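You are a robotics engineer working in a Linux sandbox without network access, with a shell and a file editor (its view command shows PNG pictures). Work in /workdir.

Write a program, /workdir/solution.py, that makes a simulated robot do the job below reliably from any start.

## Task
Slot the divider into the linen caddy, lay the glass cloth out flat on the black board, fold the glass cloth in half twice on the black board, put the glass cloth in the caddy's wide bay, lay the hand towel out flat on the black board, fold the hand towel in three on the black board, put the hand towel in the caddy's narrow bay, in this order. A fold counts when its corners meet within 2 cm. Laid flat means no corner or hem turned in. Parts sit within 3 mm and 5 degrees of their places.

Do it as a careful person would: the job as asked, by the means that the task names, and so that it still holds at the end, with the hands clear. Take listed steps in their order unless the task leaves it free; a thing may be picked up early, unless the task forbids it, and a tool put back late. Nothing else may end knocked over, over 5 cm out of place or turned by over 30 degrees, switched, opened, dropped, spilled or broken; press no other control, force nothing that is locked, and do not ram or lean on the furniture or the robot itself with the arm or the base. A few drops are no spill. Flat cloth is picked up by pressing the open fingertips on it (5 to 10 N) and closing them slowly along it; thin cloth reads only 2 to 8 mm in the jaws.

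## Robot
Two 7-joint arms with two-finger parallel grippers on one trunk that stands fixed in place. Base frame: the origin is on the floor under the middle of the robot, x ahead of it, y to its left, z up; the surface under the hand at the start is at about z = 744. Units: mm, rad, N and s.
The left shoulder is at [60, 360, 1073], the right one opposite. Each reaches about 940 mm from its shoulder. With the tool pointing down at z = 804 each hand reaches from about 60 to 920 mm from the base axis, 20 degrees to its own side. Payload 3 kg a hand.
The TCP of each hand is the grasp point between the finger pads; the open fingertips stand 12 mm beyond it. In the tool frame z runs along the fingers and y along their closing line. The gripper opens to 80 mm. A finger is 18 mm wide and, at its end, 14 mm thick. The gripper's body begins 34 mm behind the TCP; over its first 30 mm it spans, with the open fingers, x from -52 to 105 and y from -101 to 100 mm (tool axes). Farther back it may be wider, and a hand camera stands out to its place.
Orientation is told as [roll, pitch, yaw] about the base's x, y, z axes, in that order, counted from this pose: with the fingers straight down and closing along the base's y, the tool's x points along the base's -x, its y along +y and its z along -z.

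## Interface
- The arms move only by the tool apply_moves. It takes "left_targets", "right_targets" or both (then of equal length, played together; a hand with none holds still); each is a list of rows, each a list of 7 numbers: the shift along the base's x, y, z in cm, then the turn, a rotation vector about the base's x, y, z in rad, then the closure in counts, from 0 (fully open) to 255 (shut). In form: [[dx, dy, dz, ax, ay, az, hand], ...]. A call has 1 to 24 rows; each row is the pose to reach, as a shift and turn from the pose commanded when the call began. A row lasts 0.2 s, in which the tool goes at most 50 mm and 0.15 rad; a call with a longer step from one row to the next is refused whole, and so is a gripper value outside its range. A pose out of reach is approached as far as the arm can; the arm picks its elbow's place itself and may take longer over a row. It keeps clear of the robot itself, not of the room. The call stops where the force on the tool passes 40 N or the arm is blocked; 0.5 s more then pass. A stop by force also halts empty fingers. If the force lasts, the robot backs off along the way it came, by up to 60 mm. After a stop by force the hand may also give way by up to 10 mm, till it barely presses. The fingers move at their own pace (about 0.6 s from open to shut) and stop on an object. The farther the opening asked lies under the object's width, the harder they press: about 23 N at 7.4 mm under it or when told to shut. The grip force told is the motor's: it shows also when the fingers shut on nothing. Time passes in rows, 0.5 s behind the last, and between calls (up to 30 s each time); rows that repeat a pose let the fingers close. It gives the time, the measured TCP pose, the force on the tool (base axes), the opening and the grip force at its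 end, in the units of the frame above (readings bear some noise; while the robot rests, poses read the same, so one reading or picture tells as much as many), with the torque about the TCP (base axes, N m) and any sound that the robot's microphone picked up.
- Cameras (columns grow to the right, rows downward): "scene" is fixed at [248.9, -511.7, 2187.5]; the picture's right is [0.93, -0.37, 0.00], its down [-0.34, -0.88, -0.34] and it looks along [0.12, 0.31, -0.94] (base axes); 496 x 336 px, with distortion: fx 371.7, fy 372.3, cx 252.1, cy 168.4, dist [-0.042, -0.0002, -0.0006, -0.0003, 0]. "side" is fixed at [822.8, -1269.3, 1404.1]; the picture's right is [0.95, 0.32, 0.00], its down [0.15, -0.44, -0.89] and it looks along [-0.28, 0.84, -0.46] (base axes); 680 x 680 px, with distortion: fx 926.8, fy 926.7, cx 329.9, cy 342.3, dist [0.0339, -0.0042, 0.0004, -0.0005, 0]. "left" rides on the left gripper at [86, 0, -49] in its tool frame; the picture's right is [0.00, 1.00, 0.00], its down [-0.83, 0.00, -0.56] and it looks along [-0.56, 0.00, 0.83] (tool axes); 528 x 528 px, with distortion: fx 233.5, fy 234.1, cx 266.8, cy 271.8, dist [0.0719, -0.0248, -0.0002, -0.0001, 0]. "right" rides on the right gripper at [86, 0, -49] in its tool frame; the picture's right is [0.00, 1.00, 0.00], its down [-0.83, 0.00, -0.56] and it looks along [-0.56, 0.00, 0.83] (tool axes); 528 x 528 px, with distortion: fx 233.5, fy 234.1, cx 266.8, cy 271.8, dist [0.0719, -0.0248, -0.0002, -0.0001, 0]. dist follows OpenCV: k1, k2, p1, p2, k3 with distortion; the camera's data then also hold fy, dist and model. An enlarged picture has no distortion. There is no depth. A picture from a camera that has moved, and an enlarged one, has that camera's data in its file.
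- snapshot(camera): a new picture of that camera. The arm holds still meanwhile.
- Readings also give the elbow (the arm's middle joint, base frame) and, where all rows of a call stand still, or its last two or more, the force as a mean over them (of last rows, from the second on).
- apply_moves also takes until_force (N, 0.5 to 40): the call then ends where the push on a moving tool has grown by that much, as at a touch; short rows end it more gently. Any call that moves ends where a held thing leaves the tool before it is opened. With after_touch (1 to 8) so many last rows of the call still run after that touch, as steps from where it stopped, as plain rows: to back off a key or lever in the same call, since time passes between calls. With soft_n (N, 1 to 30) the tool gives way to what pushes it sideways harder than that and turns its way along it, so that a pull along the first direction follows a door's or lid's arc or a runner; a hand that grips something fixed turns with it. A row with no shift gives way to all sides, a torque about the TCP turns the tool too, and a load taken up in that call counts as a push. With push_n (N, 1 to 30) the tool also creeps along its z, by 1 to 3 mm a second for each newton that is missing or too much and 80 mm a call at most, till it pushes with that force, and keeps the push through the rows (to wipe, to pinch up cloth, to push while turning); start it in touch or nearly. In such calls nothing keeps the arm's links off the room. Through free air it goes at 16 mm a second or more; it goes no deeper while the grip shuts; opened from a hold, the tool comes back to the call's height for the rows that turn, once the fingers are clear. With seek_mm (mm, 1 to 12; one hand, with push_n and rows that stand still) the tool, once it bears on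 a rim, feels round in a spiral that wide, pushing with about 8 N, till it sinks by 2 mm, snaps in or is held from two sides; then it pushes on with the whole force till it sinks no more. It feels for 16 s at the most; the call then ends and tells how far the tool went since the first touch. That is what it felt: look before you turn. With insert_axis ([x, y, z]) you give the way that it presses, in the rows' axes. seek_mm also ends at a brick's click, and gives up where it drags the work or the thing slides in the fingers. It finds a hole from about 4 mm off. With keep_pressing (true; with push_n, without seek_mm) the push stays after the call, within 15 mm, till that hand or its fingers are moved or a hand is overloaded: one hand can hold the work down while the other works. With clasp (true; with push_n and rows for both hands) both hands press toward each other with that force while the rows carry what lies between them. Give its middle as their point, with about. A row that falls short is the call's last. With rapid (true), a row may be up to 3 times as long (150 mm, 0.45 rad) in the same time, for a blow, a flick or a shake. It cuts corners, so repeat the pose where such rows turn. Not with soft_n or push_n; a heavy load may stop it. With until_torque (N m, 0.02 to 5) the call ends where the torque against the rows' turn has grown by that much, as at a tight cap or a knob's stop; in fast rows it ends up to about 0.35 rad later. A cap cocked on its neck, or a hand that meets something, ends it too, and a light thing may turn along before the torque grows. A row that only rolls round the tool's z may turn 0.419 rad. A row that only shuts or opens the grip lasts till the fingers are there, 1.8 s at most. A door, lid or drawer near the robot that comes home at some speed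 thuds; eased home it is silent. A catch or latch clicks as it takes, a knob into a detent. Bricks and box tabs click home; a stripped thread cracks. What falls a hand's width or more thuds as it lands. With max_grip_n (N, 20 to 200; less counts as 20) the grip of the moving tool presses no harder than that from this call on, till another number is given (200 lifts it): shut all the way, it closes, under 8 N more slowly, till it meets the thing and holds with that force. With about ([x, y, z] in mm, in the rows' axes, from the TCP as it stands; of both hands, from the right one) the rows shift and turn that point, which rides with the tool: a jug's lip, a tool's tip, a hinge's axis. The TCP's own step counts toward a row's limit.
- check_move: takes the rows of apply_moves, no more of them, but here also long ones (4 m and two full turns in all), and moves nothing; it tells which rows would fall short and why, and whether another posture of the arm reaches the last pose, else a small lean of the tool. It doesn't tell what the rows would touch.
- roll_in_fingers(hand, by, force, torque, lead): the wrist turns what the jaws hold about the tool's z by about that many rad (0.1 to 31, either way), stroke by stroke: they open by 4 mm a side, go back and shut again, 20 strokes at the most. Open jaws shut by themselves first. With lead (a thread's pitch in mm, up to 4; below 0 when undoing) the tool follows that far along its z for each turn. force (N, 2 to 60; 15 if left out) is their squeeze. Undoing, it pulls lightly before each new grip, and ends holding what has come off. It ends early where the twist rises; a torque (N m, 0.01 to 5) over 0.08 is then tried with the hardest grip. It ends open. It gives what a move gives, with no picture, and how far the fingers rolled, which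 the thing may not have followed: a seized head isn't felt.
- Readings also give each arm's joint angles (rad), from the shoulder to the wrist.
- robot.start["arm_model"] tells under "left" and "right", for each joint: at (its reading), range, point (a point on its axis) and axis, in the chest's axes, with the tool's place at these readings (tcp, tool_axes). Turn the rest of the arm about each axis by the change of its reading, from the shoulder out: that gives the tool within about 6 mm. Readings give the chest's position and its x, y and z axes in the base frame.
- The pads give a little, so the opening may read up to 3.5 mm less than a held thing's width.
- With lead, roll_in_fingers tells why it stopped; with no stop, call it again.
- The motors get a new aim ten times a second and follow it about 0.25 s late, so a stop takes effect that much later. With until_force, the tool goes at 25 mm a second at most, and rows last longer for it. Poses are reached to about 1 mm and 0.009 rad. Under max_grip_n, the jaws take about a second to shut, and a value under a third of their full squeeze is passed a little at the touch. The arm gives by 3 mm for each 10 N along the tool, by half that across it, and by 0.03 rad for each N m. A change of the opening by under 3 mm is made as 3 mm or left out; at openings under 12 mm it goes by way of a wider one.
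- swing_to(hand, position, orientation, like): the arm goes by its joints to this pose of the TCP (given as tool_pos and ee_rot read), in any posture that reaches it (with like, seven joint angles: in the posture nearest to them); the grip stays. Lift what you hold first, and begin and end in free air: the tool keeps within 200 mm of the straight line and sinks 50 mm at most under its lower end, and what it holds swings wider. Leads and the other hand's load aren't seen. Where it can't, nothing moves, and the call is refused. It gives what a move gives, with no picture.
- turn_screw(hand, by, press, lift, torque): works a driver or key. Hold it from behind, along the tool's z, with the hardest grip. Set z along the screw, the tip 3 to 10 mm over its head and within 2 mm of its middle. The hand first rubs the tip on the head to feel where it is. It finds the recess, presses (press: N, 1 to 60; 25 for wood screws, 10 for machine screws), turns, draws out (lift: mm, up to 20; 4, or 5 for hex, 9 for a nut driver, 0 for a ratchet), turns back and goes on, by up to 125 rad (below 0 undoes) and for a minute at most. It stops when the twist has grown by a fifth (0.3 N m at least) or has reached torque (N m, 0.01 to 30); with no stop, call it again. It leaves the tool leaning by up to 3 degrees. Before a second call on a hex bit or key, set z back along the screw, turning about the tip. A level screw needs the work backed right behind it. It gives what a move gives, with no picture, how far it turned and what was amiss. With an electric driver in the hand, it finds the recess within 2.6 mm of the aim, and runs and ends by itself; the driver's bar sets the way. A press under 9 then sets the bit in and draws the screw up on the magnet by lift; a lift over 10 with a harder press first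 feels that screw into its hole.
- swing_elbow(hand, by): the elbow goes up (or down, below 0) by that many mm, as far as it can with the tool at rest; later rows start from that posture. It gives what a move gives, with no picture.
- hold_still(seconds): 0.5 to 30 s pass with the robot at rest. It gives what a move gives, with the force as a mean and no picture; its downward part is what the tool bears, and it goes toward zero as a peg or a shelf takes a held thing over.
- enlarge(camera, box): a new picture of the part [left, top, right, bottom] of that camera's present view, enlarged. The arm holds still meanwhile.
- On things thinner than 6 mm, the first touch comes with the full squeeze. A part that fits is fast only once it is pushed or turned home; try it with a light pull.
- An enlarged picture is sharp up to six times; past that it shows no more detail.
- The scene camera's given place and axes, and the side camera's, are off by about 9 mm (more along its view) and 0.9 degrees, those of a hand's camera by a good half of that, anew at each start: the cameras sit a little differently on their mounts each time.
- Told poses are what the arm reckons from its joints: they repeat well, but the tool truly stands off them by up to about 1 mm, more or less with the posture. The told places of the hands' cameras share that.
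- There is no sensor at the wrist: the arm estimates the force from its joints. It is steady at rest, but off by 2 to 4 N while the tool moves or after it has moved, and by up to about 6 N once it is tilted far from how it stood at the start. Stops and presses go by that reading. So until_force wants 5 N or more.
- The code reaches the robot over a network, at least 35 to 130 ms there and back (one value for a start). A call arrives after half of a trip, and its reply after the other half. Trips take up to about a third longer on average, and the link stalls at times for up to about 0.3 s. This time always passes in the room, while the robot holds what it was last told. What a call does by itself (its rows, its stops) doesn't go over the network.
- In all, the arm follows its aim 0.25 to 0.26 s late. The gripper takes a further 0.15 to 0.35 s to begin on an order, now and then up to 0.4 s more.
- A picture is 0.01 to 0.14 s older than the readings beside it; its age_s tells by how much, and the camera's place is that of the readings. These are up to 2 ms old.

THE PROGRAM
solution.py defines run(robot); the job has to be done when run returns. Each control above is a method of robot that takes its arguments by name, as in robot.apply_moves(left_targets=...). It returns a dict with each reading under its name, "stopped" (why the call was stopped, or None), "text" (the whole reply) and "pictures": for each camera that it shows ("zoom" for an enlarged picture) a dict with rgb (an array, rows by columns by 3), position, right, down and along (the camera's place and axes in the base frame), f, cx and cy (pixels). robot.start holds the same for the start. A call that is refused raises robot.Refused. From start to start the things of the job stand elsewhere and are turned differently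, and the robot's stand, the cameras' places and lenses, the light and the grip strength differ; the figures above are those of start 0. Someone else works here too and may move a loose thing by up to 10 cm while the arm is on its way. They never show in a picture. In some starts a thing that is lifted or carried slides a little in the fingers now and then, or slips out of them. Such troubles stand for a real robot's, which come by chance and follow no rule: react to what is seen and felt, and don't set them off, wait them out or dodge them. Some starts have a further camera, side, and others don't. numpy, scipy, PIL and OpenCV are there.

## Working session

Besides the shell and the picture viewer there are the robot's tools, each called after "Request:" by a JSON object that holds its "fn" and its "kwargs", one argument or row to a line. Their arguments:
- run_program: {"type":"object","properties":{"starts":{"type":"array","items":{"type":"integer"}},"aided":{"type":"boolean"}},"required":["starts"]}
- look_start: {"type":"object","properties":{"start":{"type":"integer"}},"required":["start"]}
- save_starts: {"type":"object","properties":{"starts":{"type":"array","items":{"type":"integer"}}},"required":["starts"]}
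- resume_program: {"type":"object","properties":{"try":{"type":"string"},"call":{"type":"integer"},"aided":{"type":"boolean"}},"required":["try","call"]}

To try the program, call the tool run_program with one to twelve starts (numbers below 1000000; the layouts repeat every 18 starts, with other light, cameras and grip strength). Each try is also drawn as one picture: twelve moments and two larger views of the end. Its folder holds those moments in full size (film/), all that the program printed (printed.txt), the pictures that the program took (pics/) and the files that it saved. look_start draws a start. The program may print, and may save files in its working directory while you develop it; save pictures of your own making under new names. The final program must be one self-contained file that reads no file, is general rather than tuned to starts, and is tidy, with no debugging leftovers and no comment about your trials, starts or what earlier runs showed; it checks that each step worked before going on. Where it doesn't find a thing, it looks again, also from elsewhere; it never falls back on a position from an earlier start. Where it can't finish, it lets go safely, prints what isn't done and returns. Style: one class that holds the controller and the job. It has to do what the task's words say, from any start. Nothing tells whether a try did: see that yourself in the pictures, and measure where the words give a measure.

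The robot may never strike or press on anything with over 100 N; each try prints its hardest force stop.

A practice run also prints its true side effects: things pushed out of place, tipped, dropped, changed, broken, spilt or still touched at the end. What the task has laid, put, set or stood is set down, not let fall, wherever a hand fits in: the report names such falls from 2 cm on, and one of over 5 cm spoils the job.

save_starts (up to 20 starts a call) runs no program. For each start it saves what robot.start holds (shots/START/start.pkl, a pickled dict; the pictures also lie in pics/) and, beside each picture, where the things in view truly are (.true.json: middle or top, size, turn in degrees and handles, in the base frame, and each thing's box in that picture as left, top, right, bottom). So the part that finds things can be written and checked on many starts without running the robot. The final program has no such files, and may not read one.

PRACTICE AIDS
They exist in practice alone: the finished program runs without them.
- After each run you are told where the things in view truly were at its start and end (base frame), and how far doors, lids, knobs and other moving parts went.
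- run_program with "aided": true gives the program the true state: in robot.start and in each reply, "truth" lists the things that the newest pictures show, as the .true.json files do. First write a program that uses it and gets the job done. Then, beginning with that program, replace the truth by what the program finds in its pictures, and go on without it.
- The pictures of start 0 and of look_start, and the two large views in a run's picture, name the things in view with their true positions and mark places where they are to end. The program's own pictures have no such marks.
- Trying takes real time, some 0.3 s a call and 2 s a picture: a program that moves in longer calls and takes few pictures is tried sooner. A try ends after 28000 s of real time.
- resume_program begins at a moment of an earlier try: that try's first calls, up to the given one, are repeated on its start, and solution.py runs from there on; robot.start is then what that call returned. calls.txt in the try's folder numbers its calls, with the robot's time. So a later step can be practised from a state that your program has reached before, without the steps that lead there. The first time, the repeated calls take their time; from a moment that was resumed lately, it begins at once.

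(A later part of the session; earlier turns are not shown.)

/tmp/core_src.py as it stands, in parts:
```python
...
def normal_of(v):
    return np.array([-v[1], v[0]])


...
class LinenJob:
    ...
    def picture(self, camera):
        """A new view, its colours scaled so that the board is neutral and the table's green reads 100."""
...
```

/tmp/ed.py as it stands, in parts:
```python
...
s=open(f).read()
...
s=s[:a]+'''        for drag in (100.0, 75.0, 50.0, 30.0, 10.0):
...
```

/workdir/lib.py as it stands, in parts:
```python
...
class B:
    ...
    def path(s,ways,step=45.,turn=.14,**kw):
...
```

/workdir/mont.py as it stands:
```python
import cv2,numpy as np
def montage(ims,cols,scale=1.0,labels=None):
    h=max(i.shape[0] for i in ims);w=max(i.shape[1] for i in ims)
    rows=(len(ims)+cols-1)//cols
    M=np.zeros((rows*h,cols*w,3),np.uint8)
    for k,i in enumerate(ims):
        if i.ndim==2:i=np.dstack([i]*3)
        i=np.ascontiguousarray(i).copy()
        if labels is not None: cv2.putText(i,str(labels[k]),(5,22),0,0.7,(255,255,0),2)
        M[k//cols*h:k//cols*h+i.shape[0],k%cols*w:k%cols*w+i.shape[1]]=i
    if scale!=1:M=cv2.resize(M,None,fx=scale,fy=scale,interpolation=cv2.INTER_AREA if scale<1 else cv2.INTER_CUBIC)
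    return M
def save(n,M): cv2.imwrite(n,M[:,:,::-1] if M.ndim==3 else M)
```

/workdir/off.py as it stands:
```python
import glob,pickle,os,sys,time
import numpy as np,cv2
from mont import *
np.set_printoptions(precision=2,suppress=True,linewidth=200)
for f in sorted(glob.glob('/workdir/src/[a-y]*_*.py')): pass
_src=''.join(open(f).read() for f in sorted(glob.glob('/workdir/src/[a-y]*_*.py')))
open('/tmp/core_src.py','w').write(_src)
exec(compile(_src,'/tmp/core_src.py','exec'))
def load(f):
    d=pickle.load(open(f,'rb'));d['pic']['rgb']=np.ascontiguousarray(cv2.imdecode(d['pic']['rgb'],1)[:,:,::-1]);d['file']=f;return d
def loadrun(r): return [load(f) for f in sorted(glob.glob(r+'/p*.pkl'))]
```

View /workdir/view/a.png

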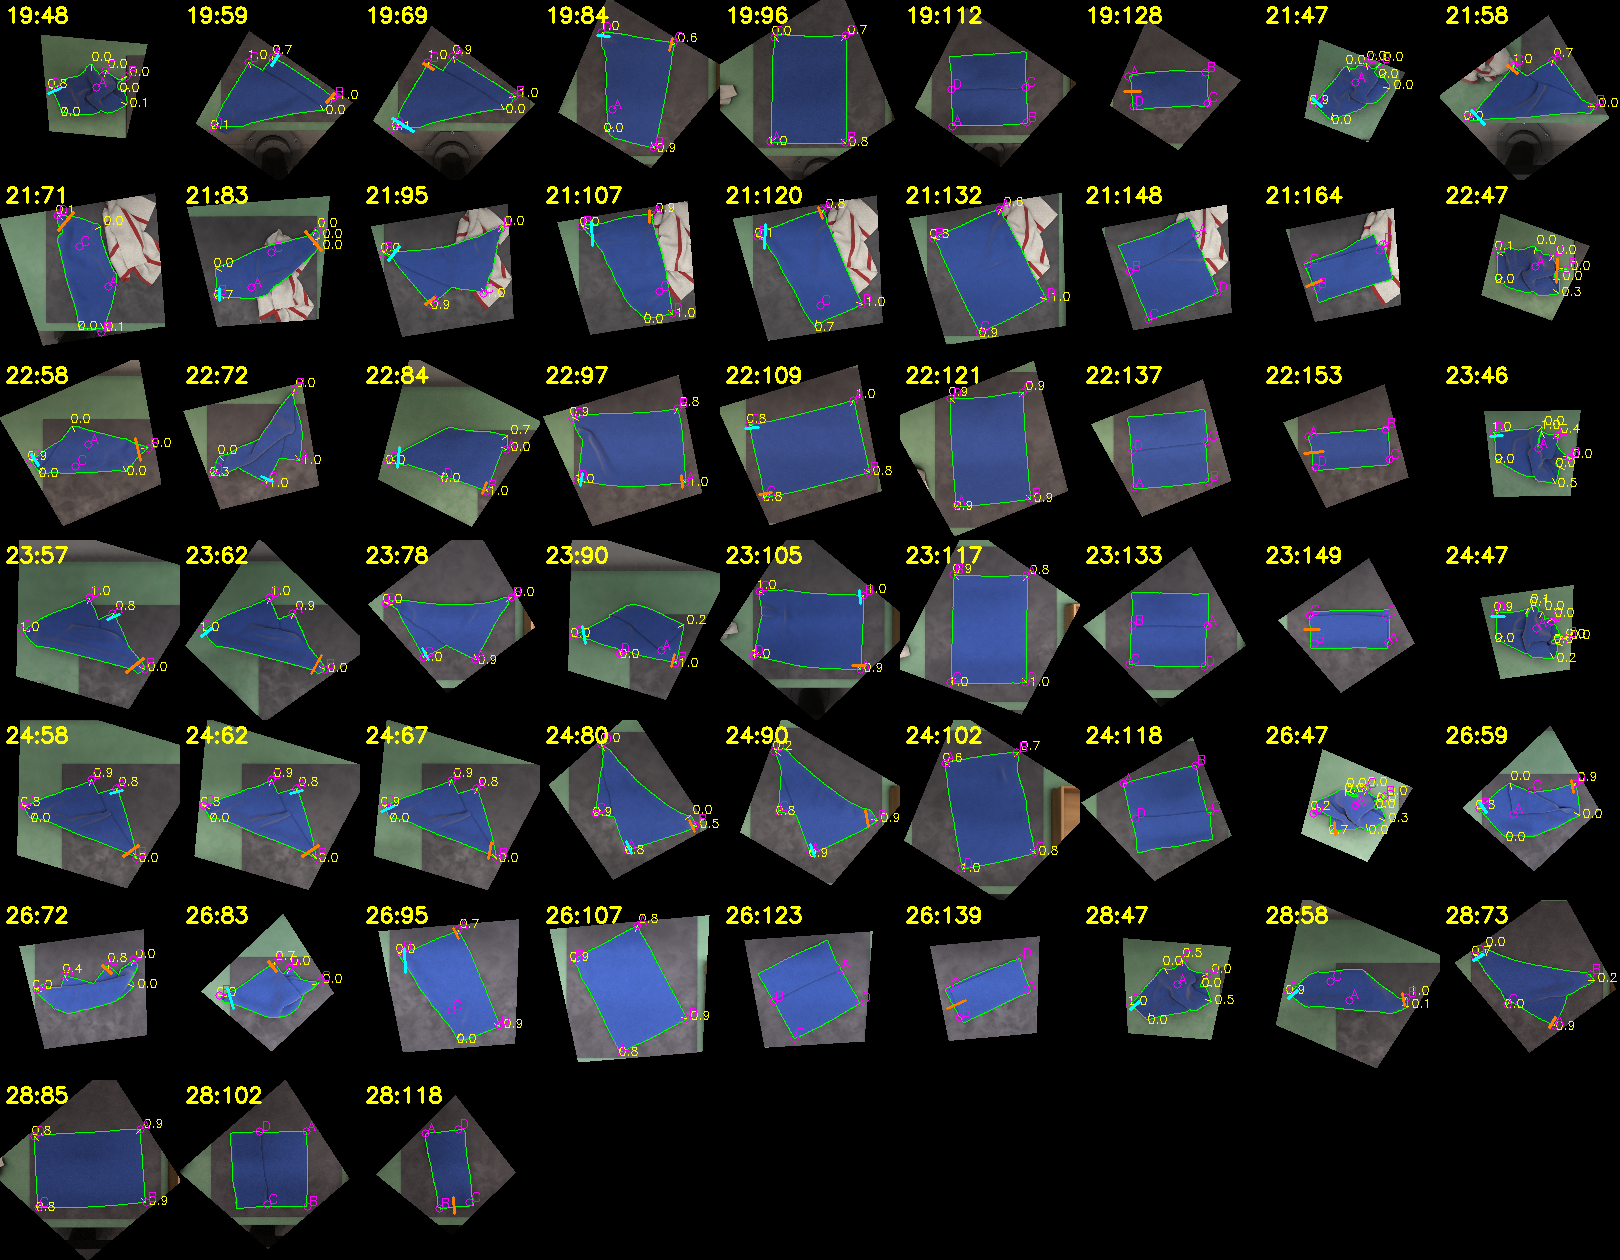

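```bash
cd /workdir && cat > st.py <<'E'
# st.py run size cols tags starts...: the picture(s) right at/after each dbg tag
from off import *
ims=[];lab=[];S=int(sys.argv[2])
for k in sys.argv[5:]:
    r='runs/%s_start%s'%(sys.argv[1],k)
    for f in sorted(glob.glob(r+'/d*.pkl')):
        n=int(os.path.basename(f)[1:5]);tag=os.path.basename(f)[6:-4]
        for t in sys.argv[4].split(','):
            t,_,o=t.partition('+')
            g=r+'/p%04d.pkl'%(n+int(o or 0))
            if o and os.path.exists(r+'/p%04d.pkl'%(n+2)) and o=='1':g=r+'/p%04d.pkl'%(n+2)
            if t==tag and os.path.exists(g):
                im=load(g)['pic']['rgb'];im=(255*(im/255.)**.75).astype(np.uint8)
                if not o and im.shape[0]==528:im=im[:330,100:430]
                ims.append(cv2.resize(im,None,fx=S/max(im.shape),fy=S/max(im.shape),interpolation=cv2.INTER_AREA));lab.append('%s:%d'%(k,n))
save('view/a.png',montage(ims,int(sys.argv[3]),1,lab))
E
python3 st.py 022 250 6 carry+1,stowed 19 21 22 23 26 28 27
cat > fd.py <<'E'
# fold data: held corner vs fingertips
from off import *
for r in sorted(glob.glob('runs/'+sys.argv[1])):
    D=[pickle.load(open(f,'rb')) for f in sorted(glob.glob(r+'/d*.pkl'))]
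    for i,d in enumerate(D):
        if d['tag']!='fold down':continue
        L=[e for e in D[i:] if e['tag']=='look'];top=[e for e in D[:i] if e['tag']=='fold top'][-1]
        if not L or not L[0]['truth']:continue
        C=np.array(L[0]['truth']['own_corners']);w=d['way'];ax=np.array([w,normal_of(w)])
        lips=[]
        for a in d['at']:
            q=C[np.argmin(np.linalg.norm(C[:,:2]-a[:2]-25*w,axis=1)-.5*C[:,2])];lips.append([*((q[:2]-a[:2])@ax.T),q[2]-744])
        print(r[-2:],d['n'],L[0]['cloth'][0],'lip',np.round(lips).astype(int).tolist(),'shift',[None if s is None else (s@ax.T).round().astype(int).tolist() for s in top['shifts'].values()],'sides',L[0]['sides'].round().astype(int),'C',((C[:,:2]-np.array(L[0]['corners'])[0])@ax.T).round().astype(int).tolist())
E
python3 fd.py '022*' | sed 's/, /,/g'; grep -E 'first fold|flat\?' runs/022_start24/log.txt | tail -9 | cut -c1-100
```

```text
19 106 h lip [[34,-3,17],[21,12,10]] shift [None,None] sides [231 250 240 258] C [[230,17],[216,262],[99,254],[112,13]]
19 122 h lip [[-8,12,20],[-12,0,20]] shift [[7,-2],[9,11]] sides [116 261 118 257] C [[105,261],[108,16],[12,17],[9,251]]
21 142 h lip [[6,-8,12],[2,9,26]] shift [None,None] sides [270 250 268 255] C [[89,243],[95,0],[266,-20],[288,225]]
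21 158 h lip [[13,-1,22],[-12,-13,28]] shift [[11,-5],None] sides [160 247 137 260] C [[103,9],[65,246],[145,238],[116,-3]]
22 131 h lip [[17,-8,10],[14,10,9]] shift [None,None] sides [241 250 242 260] C [[237,8],[230,255],[100,257],[113,13]]
22 147 h lip [[20,11,22],[16,-3,25]] shift [[7,-2],[17,18]] sides [125 267 122 257] C [[109,257],[114,11],[16,1],[11,243]]
23 127 h lip [[14,-8,10],[14,8,8]] shift [None,None] sides [241 253 246 257] C [[106,253],[112,9],[240,-1],[242,247]]
23 143 h lip [[-11,15,18],[-12,1,20]] shift [[9,-7],[9,13]] sides [131 257 125 254] C [[24,0],[9,242],[99,257],[105,11]]
24 112 h lip [[11,6,26],[2,-7,12]] shift [None,None] sides [253 252 237 257] C [[230,263],[251,18],[91,-4],[106,234]]
26 117 h lip [[17,-7,11],[20,10,10]] shift [None,None] sides [249 250 238 259] C [[113,250],[105,7],[247,11],[242,258]]
26 133 h lip [[13,-6,20],[-3,-10,31]] shift [[15,-15],[13,-11]] sides [118 270 129 249] C [[16,12],[38,248],[136,229],[110,-10]]
27 147 g lip [[28,15,7],[37,-4,3]] shift [[25,-4],[16,7]] sides [227 312 219 330] C [[225,20],[209,326],[195,326],[202,15]]
27 164 g lip [[31,-3,3],[24,180,4]] shift [[6,3],[15,13]] sides [152 226 150 233] C [[149,228],[126,216],[158,203],[152,205]]
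28 95 h lip [[11,6,11],[19,-10,20]] shift [None,None] sides [234 250 256 255] C [[245,241],[233,-4],[105,15],[94,250]]
28 112 h lip [[10,1,21],[-11,10,20]] shift [[3,0],[13,-7]] sides [134 257 117 257] C [[126,18],[88,257],[-9,239],[23,3]]
[102 173|596] flat? [-11.9   6.7   6.6   7.3] -5.4297495507541385 3.9860372599683505 12.946473822609
[102 173|596] first fold? 1 0.0 None None
[102 173|596] first fold? 1 50.0 None None
[102 173|596] first fold? 1 100.0 None None
[102 173|596] first fold? 1 150.0 None None
[102 173|596] first fold? 3 0.0 -0.03974418607546473 -0.2
[102 173|596] first fold? 3 50.0 0.29358914725786855 -0.2
[102 173|596] first fold? 3 100.0 0.6269224805912019 -0.12000000000000001
[102 173|596] first fold? 3 150.0 None None
```

View /workdir/view/a.png

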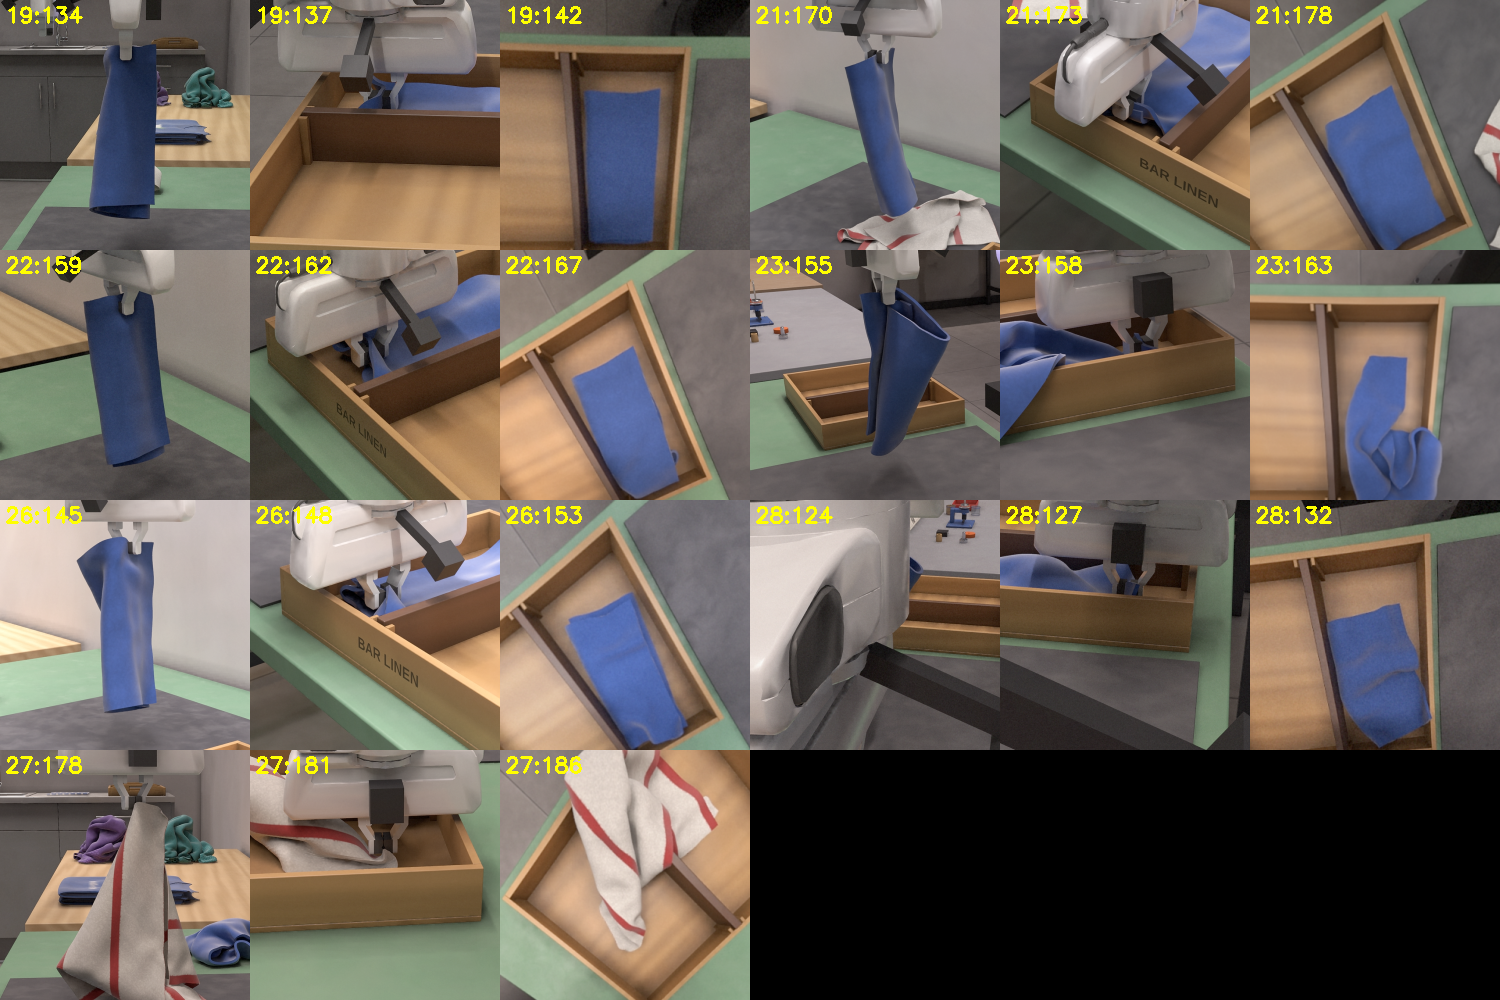

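```bash
cd /workdir && ls && wc -l src/* && cat mk.sh && cat src/a_head.py
```

```text
__pycache__
calls.py
ctx.py
e1.py
e2.py
exp
fd.py
lg.sh
lib.py
mk.sh
mont.py
off.py
ov.py
pics
pk.py
pl.py
pv.py
runs
sd.py
shots
show.py
solution.py
src
src_v1
st.py
start0
sub.py
t1.py
t10.py
t11.py
t12.py
t2.py
t3.py
t4.py
t5.py
t6.py
t7.py
t8.py
t9.py
ta.py
tx.py
v.sh
view
  133 src/a_head.py
  304 src/b1_view.py
  136 src/b2_cloth.py
  253 src/c_motion.py
  132 src/d_look.py
  159 src/d_z_divider.py
   59 src/dev.py
   80 src/e_pinch.py
  248 src/f_spread.py
   98 src/g_fold.py
   27 src/h_stow.py
 1629 total
#!/bin/bash
# mk.sh exp  -> dev build ; mk.sh -> final
cd /workdir
if [ -n "$1" ]; then cat src/[a-y]*_*.py src/dev.py exp/ctx.py exp/$1.py > solution.py; else cat src/[a-z]*_*.py > solution.py; fi
python3 -m py_compile solution.py; date
"""Fit a linen caddy's divider, then spread, fold and stow a glass cloth and a hand towel.

Lengths are in mm, angles in rad, places in the robot's base frame.
"""
from collections import namedtuple
from itertools import combinations, product

import cv2
import numpy as np
from scipy import ndimage
from scipy.optimize import least_squares
from scipy.spatial.transform import Rotation

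HANDS = ("left", "right")
SIDE = {"left": 1.0, "right": -1.0}
OTHER = {"left": "right", "right": "left"}
TOOL_DOWN = np.diag([-1.0, 1.0, -1.0])
UP = np.array([0.0, 0.0, 1.0])

# The arm.
UPPER_ARM, FOREARM, WRIST_OFFSET, HAND_LENGTH = 326.6, 392.8, 88.0, 207.0
WRIST_FAR, WRIST_NEAR, WRIST_OUT = 709.0, 205.0, 145.0
YAW_RANGE = (-3.45, 1.9)                # of the left tool against its arm; mirrored on the right
FINGERTIP = 12.0                        # beyond the TCP
GIVE = 0.3                              # mm for each N along the tool
CAMERA_MOUNT = np.array([86.0, 0.0, -48.0])
FINGER_ROW, PALM_ROW = 0.22, 0.68       # a hand's own parts show below these slopes in its picture
HAND_SPHERES = np.array([[0, 0, -250, 50], [0, 0, -200, 50], [0, 0, -150, 48], [0, 0, -110, 50], [0, 0, -65, 36],
                         [42, -42, -130, 32], [-38, 0, -95, 24], [0, 40, -65, 36], [0, -40, -65, 36],
                         [0, 76, -65, 34], [0, -76, -65, 34], [88, 0, -55, 28], [0, 18, -5, 18], [0, -18, -5, 18]], float)
UNDERSIDE = np.array([[x, y, -34.0] for x in (-52, -10, 34) for y in np.linspace(-101, 101, 15)]
                     + [[x, y, -34.0] for x in (66, 86, 105) for y in (-22, 0, 22)])    # of gripper and camera

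# The workplace.
BOARD_Z, TABLE_Z = 744.0, 740.0
RIM_Z, CADDY_FLOOR_Z, CADDY_WALL = 795.0, 746.0, 8.0
CADDY_SIZE = np.array([306.0, 374.0])
SLOT_OFFSET = 23.0                      # from the caddy's middle
DIVIDER_SIZE, DIVIDER_HEIGHT = np.array([288.0, 12.0]), 52.0

# Handling.
TRAVEL_Z = 890.0
ARM_GAP = 22.0                          # kept between the arms
HEM_INSET = 12.0                        # a corner is pinched so far along its hem
HEM_LIP = 25.0                          # a hem that is let go lands so far beyond the fingers
PINCH_PUSH = 7.0                        # N
PINCH_DRAW = 18.0                       # closing draws the cloth so far toward the pinch
HANDS_APART = 135.0                     # along a divider that one hand passes to the other
DIVIDER_BITE = 13.0                     # the TCP under the divider's top

# A cloth: its sides, how high one layer holds a pressing finger, and how much of a hem the fingers take.
Cloth = namedtuple("Cloth", "name long short layer bite")
GLASS_CLOTH = Cloth("glass cloth", 422.0, 302.0, 2.0, 26.0)
HAND_TOWEL = Cloth("hand towel", 352.0, 242.0, 3.7, 27.0)

# A tool pose: TCP, turn about the vertical, opening, and lean (a rotation vector; None: as reach needs).
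Pose = namedtuple("Pose", "at yaw opening lean", defaults=(None, None, None))

# A tip of a cloth's outline: its place, the ways along its two edges, the angle between these, how much
# it looks like a corner that lies open, and how often it has been tried.
Tip = namedtuple("Tip", "at edges angle square misses", defaults=(0.0,))

# A planned hang: how awkward it is, the tips, their nips and poses, the stages up and down, and the place.
Hang = namedtuple("Hang", "cost tips nips poses up down place")

# A planned fold: how awkward it is, its nips and their poses, its stages, where the corners that stay
# are expected, the direction in which the others travel, and the footprint that results.
Fold = namedtuple("Fold", "cost nips poses stages far way after")


class Trouble(Exception):
    """A step did not work."""


def unit(v):
    v = np.asarray(v, float)
    return v / max(np.linalg.norm(v), 1e-9)


def heading(angle):
    return np.array([np.cos(angle), np.sin(angle)])


def angle_of(v):
    return float(np.arctan2(v[1], v[0]))


def normal_of(v):
    return np.array([-v[1], v[0]])


def wrap(angle, period=2 * np.pi):
    return (angle + period / 2) % period - period / 2


def at_height(xy, z):
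    return np.array([xy[0], xy[1], z], float)


def turn(vector):
    return cv2.Rodrigues(np.asarray(vector, float))[0]


def turn_between(first, second):
    return Rotation.from_matrix(second @ first.T).as_rotvec()


def tool_axes(yaw, lean):
    return turn(lean) @ turn(yaw * UP) @ TOOL_DOWN


def lean_toward(way):
    """The lean that points the fingers toward a level direction, by as many rad as that is long."""
    return at_height(-normal_of(way), 0.0)


def fingertips(pose):
    return pose.at + FINGERTIP * tool_axes(pose.yaw, pose.lean)[:, 2]



class Nip(namedtuple("Nip", "at closing opening dip cost")):
    """A way to pinch cloth: where, along what line and from what opening the fingers close, by what angle the
    finger behind dips under the one ahead, and how much less it is liked than the best way."""

    @staticmethod
    def at_edge(at, inward, bite, thickness, gap=14.0):
        """One finger on the cloth and one beside it, which turns the edge up between them."""
        return Nip(at + (bite - gap) / 2 * inward, inward, bite + gap, thickness / (bite + gap + 10), 0.0)

    def fingers(self):
        return self.at + np.outer((1, -1), self.closing) * (self.opening / 2 + 7)
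```

```bash
cd /workdir && cat src/b1_view.py
```

```text
class Frame(namedtuple("Frame", "middle yaw size")):
    """A level rectangle: its middle, the direction of its first side, and its two side lengths."""

    @property
    def axes(self):
        return np.array([heading(self.yaw), normal_of(heading(self.yaw))])

    def world(self, local):
        return self.middle + np.asarray(local, float) @ self.axes

    def local(self, xy):
        return (np.asarray(xy, float)[..., :2] - self.middle) @ self.axes.T

    def corners(self):
        return self.world(np.array([[-1, -1], [1, -1], [1, 1], [-1, 1]]) * self.size / 2)

    def outside(self, xy):
        """How far points lie outside the rectangle; below 0 inside."""
        return np.max(np.abs(self.local(xy)) - self.size / 2, axis=-1)

    def facing(self, yaw):
        """The same rectangle with the first side nearest to a direction."""
        quarters = round(wrap(yaw - self.yaw) / (np.pi / 2))
        return Frame(self.middle, wrap(self.yaw + quarters * np.pi / 2), self.size[::-1] if quarters % 2 else self.size)

    @staticmethod
    def around(points, yaw=0.0):
        middle, size, degrees = cv2.minAreaRect(np.asarray(points, np.float32))
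        return Frame(np.array(middle), np.radians(degrees), np.array(size)).facing(yaw)


class View:
    """A picture with its camera.

    mount corrects a hand camera's told place (shift and turn, in its own axes); gain scales the colours.
    """

    def __init__(self, picture, mount=None, gain=1.0):
        self.picture, self.gain = picture, gain
        self.last_row = np.inf if mount is None else FINGER_ROW
        self.eye = np.array(picture["position"], float)
        self.axes = np.array([picture["right"], picture["down"], picture["along"]], float).T
        if mount is not None:
            self.eye = self.eye + self.axes @ mount[:3]
            self.axes = self.axes @ turn(mount[3:])
        self.focal = np.array([picture["f"], picture.get("fy") or picture["f"]], float)
        self.centre = np.array([picture["cx"], picture["cy"]], float)
        self.lens = np.zeros(5) if picture.get("dist") is None else np.array(picture["dist"], float)

    @property
    def rgb(self):
        return (self.picture["rgb"] * self.gain).astype(np.float32)

    @property
    def size(self):
        return np.array(self.picture["rgb"].shape[1::-1])

    def distort(self, ideal):
        k1, k2, p1, p2, k3 = self.lens
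        x, y = ideal[..., 0], ideal[..., 1]
        r2 = np.minimum(x * x + y * y, 3.0)
        gain = 1 + r2 * (k1 + r2 * (k2 + r2 * k3))
        return np.stack([x * gain + 2 * p1 * x * y + p2 * (r2 + 2 * x * x),
                         y * gain + p1 * (r2 + 2 * y * y) + 2 * p2 * x * y], -1)

    def ideal(self, xy, z):
        xy = np.asarray(xy, float)
        seen = (xy - self.eye[:2]) @ self.axes[:2] + (np.asarray(z, float) - self.eye[2])[..., None] * self.axes[2]
        return seen[..., :2] / np.maximum(seen[..., 2:], 1.0)

    def pixels(self, xy, z):
        return self.distort(self.ideal(xy, z)) * self.focal + self.centre

    def shows(self, xy, z):
        """Whether points are in the picture, clear of the hand's own fingers."""
        ideal = self.ideal(xy, z)
        pixels = self.distort(ideal) * self.focal + self.centre
        inside = np.all((pixels >= 1) & (pixels <= self.size - 2), axis=-1)
        return inside & (ideal[..., 1] < self.last_row)

    def on_level(self, pixels, z):
        """Where the rays of pixels meet a height."""
        bent = (np.asarray(pixels, float) - self.centre) / self.focal
        ideal = bent
        for _ in range(6):
            ideal = ideal + bent - self.distort(ideal)
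        rays = ideal @ self.axes[:, :2].T + self.axes[:, 2]
        return self.eye[:2] + rays[..., :2] * ((z - self.eye[2]) / rays[..., 2])[..., None]

    def colours(self, xy, z):
        """The colours at a grid of points."""
        pixels = self.pixels(xy, z).astype(np.float32)
        return cv2.remap(self.rgb, pixels, None, cv2.INTER_LINEAR, borderMode=cv2.BORDER_REPLICATE)


class Plan:
    """A picture redrawn to scale as it falls on a level plane; rows run along x, columns along y."""

    def __init__(self, view, middle, reach, z, step):
        self.step, self.origin = step, np.asarray(middle[:2], float) - reach
        ticks = np.arange(0, 2 * reach, step)
        self.xy = self.origin + np.stack(np.meshgrid(ticks, ticks, indexing="ij"), -1)
        self.seen = view.shows(self.xy, z)
        self.rgb = view.colours(self.xy, z)


def greenness(rgb):
    return (rgb[..., 1] - np.maximum(rgb[..., 0], 0.5 * (rgb[..., 0] + rgb[..., 2]))) / (rgb[..., 1] + 8)


def is_green(rgb):
    return (greenness(rgb) > 0.1) & (rgb[..., 2] < 1.2 * rgb[..., 1])


def is_grey(rgb):
    return (np.ptp(rgb, axis=-1) < 0.3 * rgb.max(axis=-1) + 2) & (greenness(rgb) < 0.06)


def is_wood(rgb):
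    red, green, blue = np.moveaxis(rgb, -1, 0)
    return (red > 1.08 * green) & (green > 1.04 * blue) & (red > 1.25 * blue + 4)


def redness(rgb):
    return (rgb[..., 0] - rgb[..., 1]) / (rgb[..., 0] + 8)


def disc(radius):
    return cv2.getStructuringElement(cv2.MORPH_ELLIPSE, (2 * radius + 1, 2 * radius + 1))


def opened(mask, radius):
    return cv2.morphologyEx(mask.astype(np.uint8), cv2.MORPH_OPEN, disc(radius)) > 0


def closed(mask, radius):
    return cv2.morphologyEx(mask.astype(np.uint8), cv2.MORPH_CLOSE, disc(radius)) > 0


def largest(mask):
    labels, count = ndimage.label(mask)
    return labels == 1 + np.argmax(np.bincount(labels.ravel())[1:]) if count else mask


# How a box-shaped thing stands out: the height of its top, the shade that changes at its edge, and a test
# of the colours just inside and just outside that edge.
Looks = namedtuple("Looks", "top shade parts")
BOARD_LOOKS = Looks(BOARD_Z, lambda c: c[..., 1], lambda inner, outer: is_grey(inner) & is_green(outer))
CADDY_LOOKS = Looks(RIM_Z, lambda c: c[..., 0] - 0.5 * c[..., 2],
                    lambda inner, outer: is_wood(inner) & (inner[..., 0] > 85)
                    & (~is_wood(outer) | (outer[..., 0] < 0.6 * inner[..., 0])))
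DIVIDER_LOOKS = Looks(TABLE_Z + DIVIDER_HEIGHT, lambda c: c[..., 1] - 0.8 * c[..., 0],
                      lambda inner, outer: (redness(inner) > 0.1) & (redness(outer) < 0.05))


def edge_pixels(view, points, outward, z, reach, looks):
    """Look across a straight edge at points along it; returns the pixels at which the shade changes."""
    spans = np.linalg.norm(view.pixels(points + outward, z) - view.pixels(points, z), axis=-1)
    steps = 0.25 / np.maximum(spans, 0.05)
    half = int(np.ceil(reach / steps.min())) + 14
    offsets = steps[:, None] * np.arange(-half, half + 1)
    lines = points[:, None] + offsets[..., None] * outward
    colours, seen = view.colours(lines, z), view.shows(lines, z)
    smooth = ndimage.uniform_filter1d(colours, 5, axis=1)
    fits = looks.parts(smooth[:, :-24], smooth[:, 24:]) & seen[:, :-24] & seen[:, 24:]
    fits &= np.abs(offsets[:, 12:-12]) <= reach
    slope = np.abs(ndimage.gaussian_filter1d(looks.shade(colours), 3.0, axis=1, order=1))
    found = []
    for row in np.flatnonzero(fits.any(axis=1)):
        i = 12 + int(np.argmax(slope[row, 12:-12] * fits[row]))
        before, peak, after = slope[row, i - 1:i + 2]
        if peak > max(before, after):
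            shift = 0.5 * (before - after) / (before - 2 * peak + after)
            found.append(lines[row, i] + shift * steps[row] * outward)
    return view.pixels(np.reshape(found, (-1, 2)), z)


def frame_sides(frame, spacing, inset=6.0):
    """For each side of a rectangle: its axis, its sign, points along it and the way outward."""
    for axis in (0, 1):
        span = max(frame.size[1 - axis] / 2 - inset, 2.0)
        along = np.linspace(-span, span, max(int(2 * span / spacing), 3))
        for sign in (-1, 1):
            outward = sign * frame.axes[axis]
            yield axis, sign, frame.middle + outward * frame.size[axis] / 2 + along[:, None] * frame.axes[1 - axis], outward


def box_edges(view, frame, reach, looks):
    """What a view shows of a box's outline, near a footprint: for each side its pixels, height, axis and sign."""
    for axis, sign, points, outward in frame_sides(frame, 14.0, reach / 2 + 6):
        z = TABLE_Z if (view.eye[:2] - points[0]) @ outward > 0 else looks.top
        points = points[view.shows(points, z)]
        pixels = edge_pixels(view, points, outward, z, reach, looks) if len(points) > 2 else []
        if len(pixels):
            yield pixels, z, axis, sign


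def side_misfit(view, pixels, z, frame, axis, sign):
    """By how many pixels edge points miss a side of a rectangle."""
    points = view.on_level(pixels, z)
    spans = np.linalg.norm(view.pixels(points + frame.axes[axis], z) - view.pixels(points, z), axis=-1)
    return (sign * frame.local(points)[:, axis] - frame.size[axis] / 2) * spans


def fit_box(view, frame, reaches, looks):
    """Shift and turn a box's footprint until it fits a view, seeking its edges within ever smaller reaches.

    Returns the footprint and, for each axis and sign, how many edge points bear that side out.
    """
    def misfits(x):
        return [side_misfit(view, pixels, z, Frame(x[:2], x[2], frame.size), axis, sign) for pixels, z, axis, sign in edges]

    for reach in reaches:
        edges = list(box_edges(view, frame, reach, looks))
        first = np.array([*frame.middle, frame.yaw])
        x = least_squares(lambda x: np.concatenate(misfits(x) + [(x - first) * (0.01, 0.01, 1.0)]), first,
                          loss="soft_l1", f_scale=1.5, x_scale=(1, 1, 0.01)).x
        frame = Frame(x[:2], x[2], frame.size)
    support = np.zeros((2, 2), int)
    for (_, _, axis, sign), misfit in zip(edges, misfits(x)):
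        support[axis, int(sign > 0)] = np.sum(np.abs(misfit) < 3)
    return frame, support


def divider_seen(view, table, caddy, z):
    """The outline of the long, dark brown thing as it falls on a height; None if the view doesn't show it."""
    plan = Plan(view, view.eye, 2.2 * (view.eye[2] - z), z, (view.eye[2] - z) / 200)
    rgb = cv2.GaussianBlur(plan.rgb, (0, 0), 1.0)
    rosy = (rgb[..., 0] + 3) * (rgb[..., 2] + 3) > 0.985 * (rgb[..., 1] + 3) ** 2
    clear = np.min([caddy.outside(view.eye[:2] + (plan.xy - view.eye[:2]) * (view.eye[2] - level) / (view.eye[2] - z))
                    for level in (TABLE_Z, RIM_Z)], axis=0) > 6
    brown = (rosy | clear) & (redness(rgb) > 0.065) & (redness(rgb) < 0.42) & plan.seen & (table.outside(plan.xy) < 0)
    labels, _ = ndimage.label(closed(opened(closed(brown, 1), 2), 3))
    for label in np.argsort(-np.bincount(labels.ravel())[1:])[:4]:
        points = plan.xy[labels == label + 1]
        frame = Frame(points.mean(axis=0), angle_of(np.linalg.eigh(np.cov(points.T))[1][:, 1]), None)
        along, across = frame.local(points).T
        size = np.array([np.ptp(along), len(points) * plan.step ** 2 / np.ptp(along)])
        if size[0] > 100 and across.std() < 35:
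            return Frame(frame.world(((along.min() + along.max()) / 2, 0)), frame.yaw, size)
    return None


def slot_side(view, caddy):
    """On which side of the caddy's middle its end walls bear the ribs of the slot."""
    def contrast(side):
        local = np.stack(np.meshgrid((caddy.size[0] / 2 - CADDY_WALL - np.array([3, 5, 7])) * [[1], [-1]],
                                     side * SLOT_OFFSET + np.arange(-17, 18), indexing="ij"), -1)
        return view.colours(caddy.world(local), RIM_Z - 4)[..., 0].std(axis=1).sum()

    return max((1, -1), key=contrast)


def survey(view):
    """Rough places of the table, the board and the caddy in a wide view; None for what isn't seen."""
    plan = Plan(view, (600, -200), 1100, BOARD_Z, 5.0)
    rgb = cv2.GaussianBlur(plan.rgb, (0, 0), 1.0)
    labels, _ = ndimage.label(opened(is_green(rgb) & plan.seen, 2))
    areas = np.bincount(labels.ravel())
    green = (labels > 0) & (areas[labels] > max(800, 0.15 * areas[1:].max(initial=0)))
    if not green.any():
        return None, None, None
    table = Frame.around(plan.xy[green])
    on_table = plan.seen & (table.outside(plan.xy) < -10)
    dark = rgb.mean(axis=-1) < 1.15 * np.median(rgb[green][:, 1])
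    found = []
    for mask in (is_grey(rgb) & dark, is_wood(rgb)):
        mask = largest(opened(closed(mask & on_table, 1), 12))
        found.append(Frame.around(plan.xy[mask], table.yaw) if mask.sum() > 1200 else None)
    return table, *found


def tint_of(views, board):
    """The gains that make the black board neutral in one camera's views."""
    grid = board.world(np.stack(np.meshgrid(*np.outer(board.size, np.linspace(-0.35, 0.35, 30))), -1))
    colour = np.median(np.vstack([view.colours(grid, BOARD_Z)[view.shows(grid, BOARD_Z)] for view in views]), axis=0)
    return colour.mean() / colour


def calibrate(shots, board, mounts, tints):
    """Fit the board and the hand cameras' mounts to the board's edges in shots of (hand, picture).

    Returns the board, the mounts and the typical misfit in pixels.
    """
    scale = np.array([5.0, 5.0, 5.0, 0.01, 0.01, 0.01])

    def unpack(x):
        return Frame(x[:2], x[2], x[3:5]), {"left": x[5:11] * scale, "right": x[11:17] * scale}

    def misfit(x):
        frame, mount = unpack(x)
        parts = [side_misfit(View(picture, mount[hand]), pixels, z, frame, axis, sign) / 0.4
                 for hand, picture, pixels, z, axis, sign in edges]
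        return np.concatenate(parts + [x[5:], (x[:5] - first[:5]) / 100])

    x = first = np.concatenate([board.middle, [board.yaw], board.size, mounts["left"] / scale, mounts["right"] / scale])
    for reach in (70.0, 12.0, 4.0):
        edges = [(hand, picture, *edge) for hand, picture in shots
                 for edge in box_edges(View(picture, mounts[hand], tints[hand]), board, reach, BOARD_LOOKS)]
        x = least_squares(misfit, x, loss="soft_l1" if reach > 20 else "cauchy", f_scale=2.0, x_scale="jac", max_nfev=25).x
        board, mounts = unpack(x)
    return board, mounts, 0.4 * float(np.median(np.abs(misfit(x))))
```

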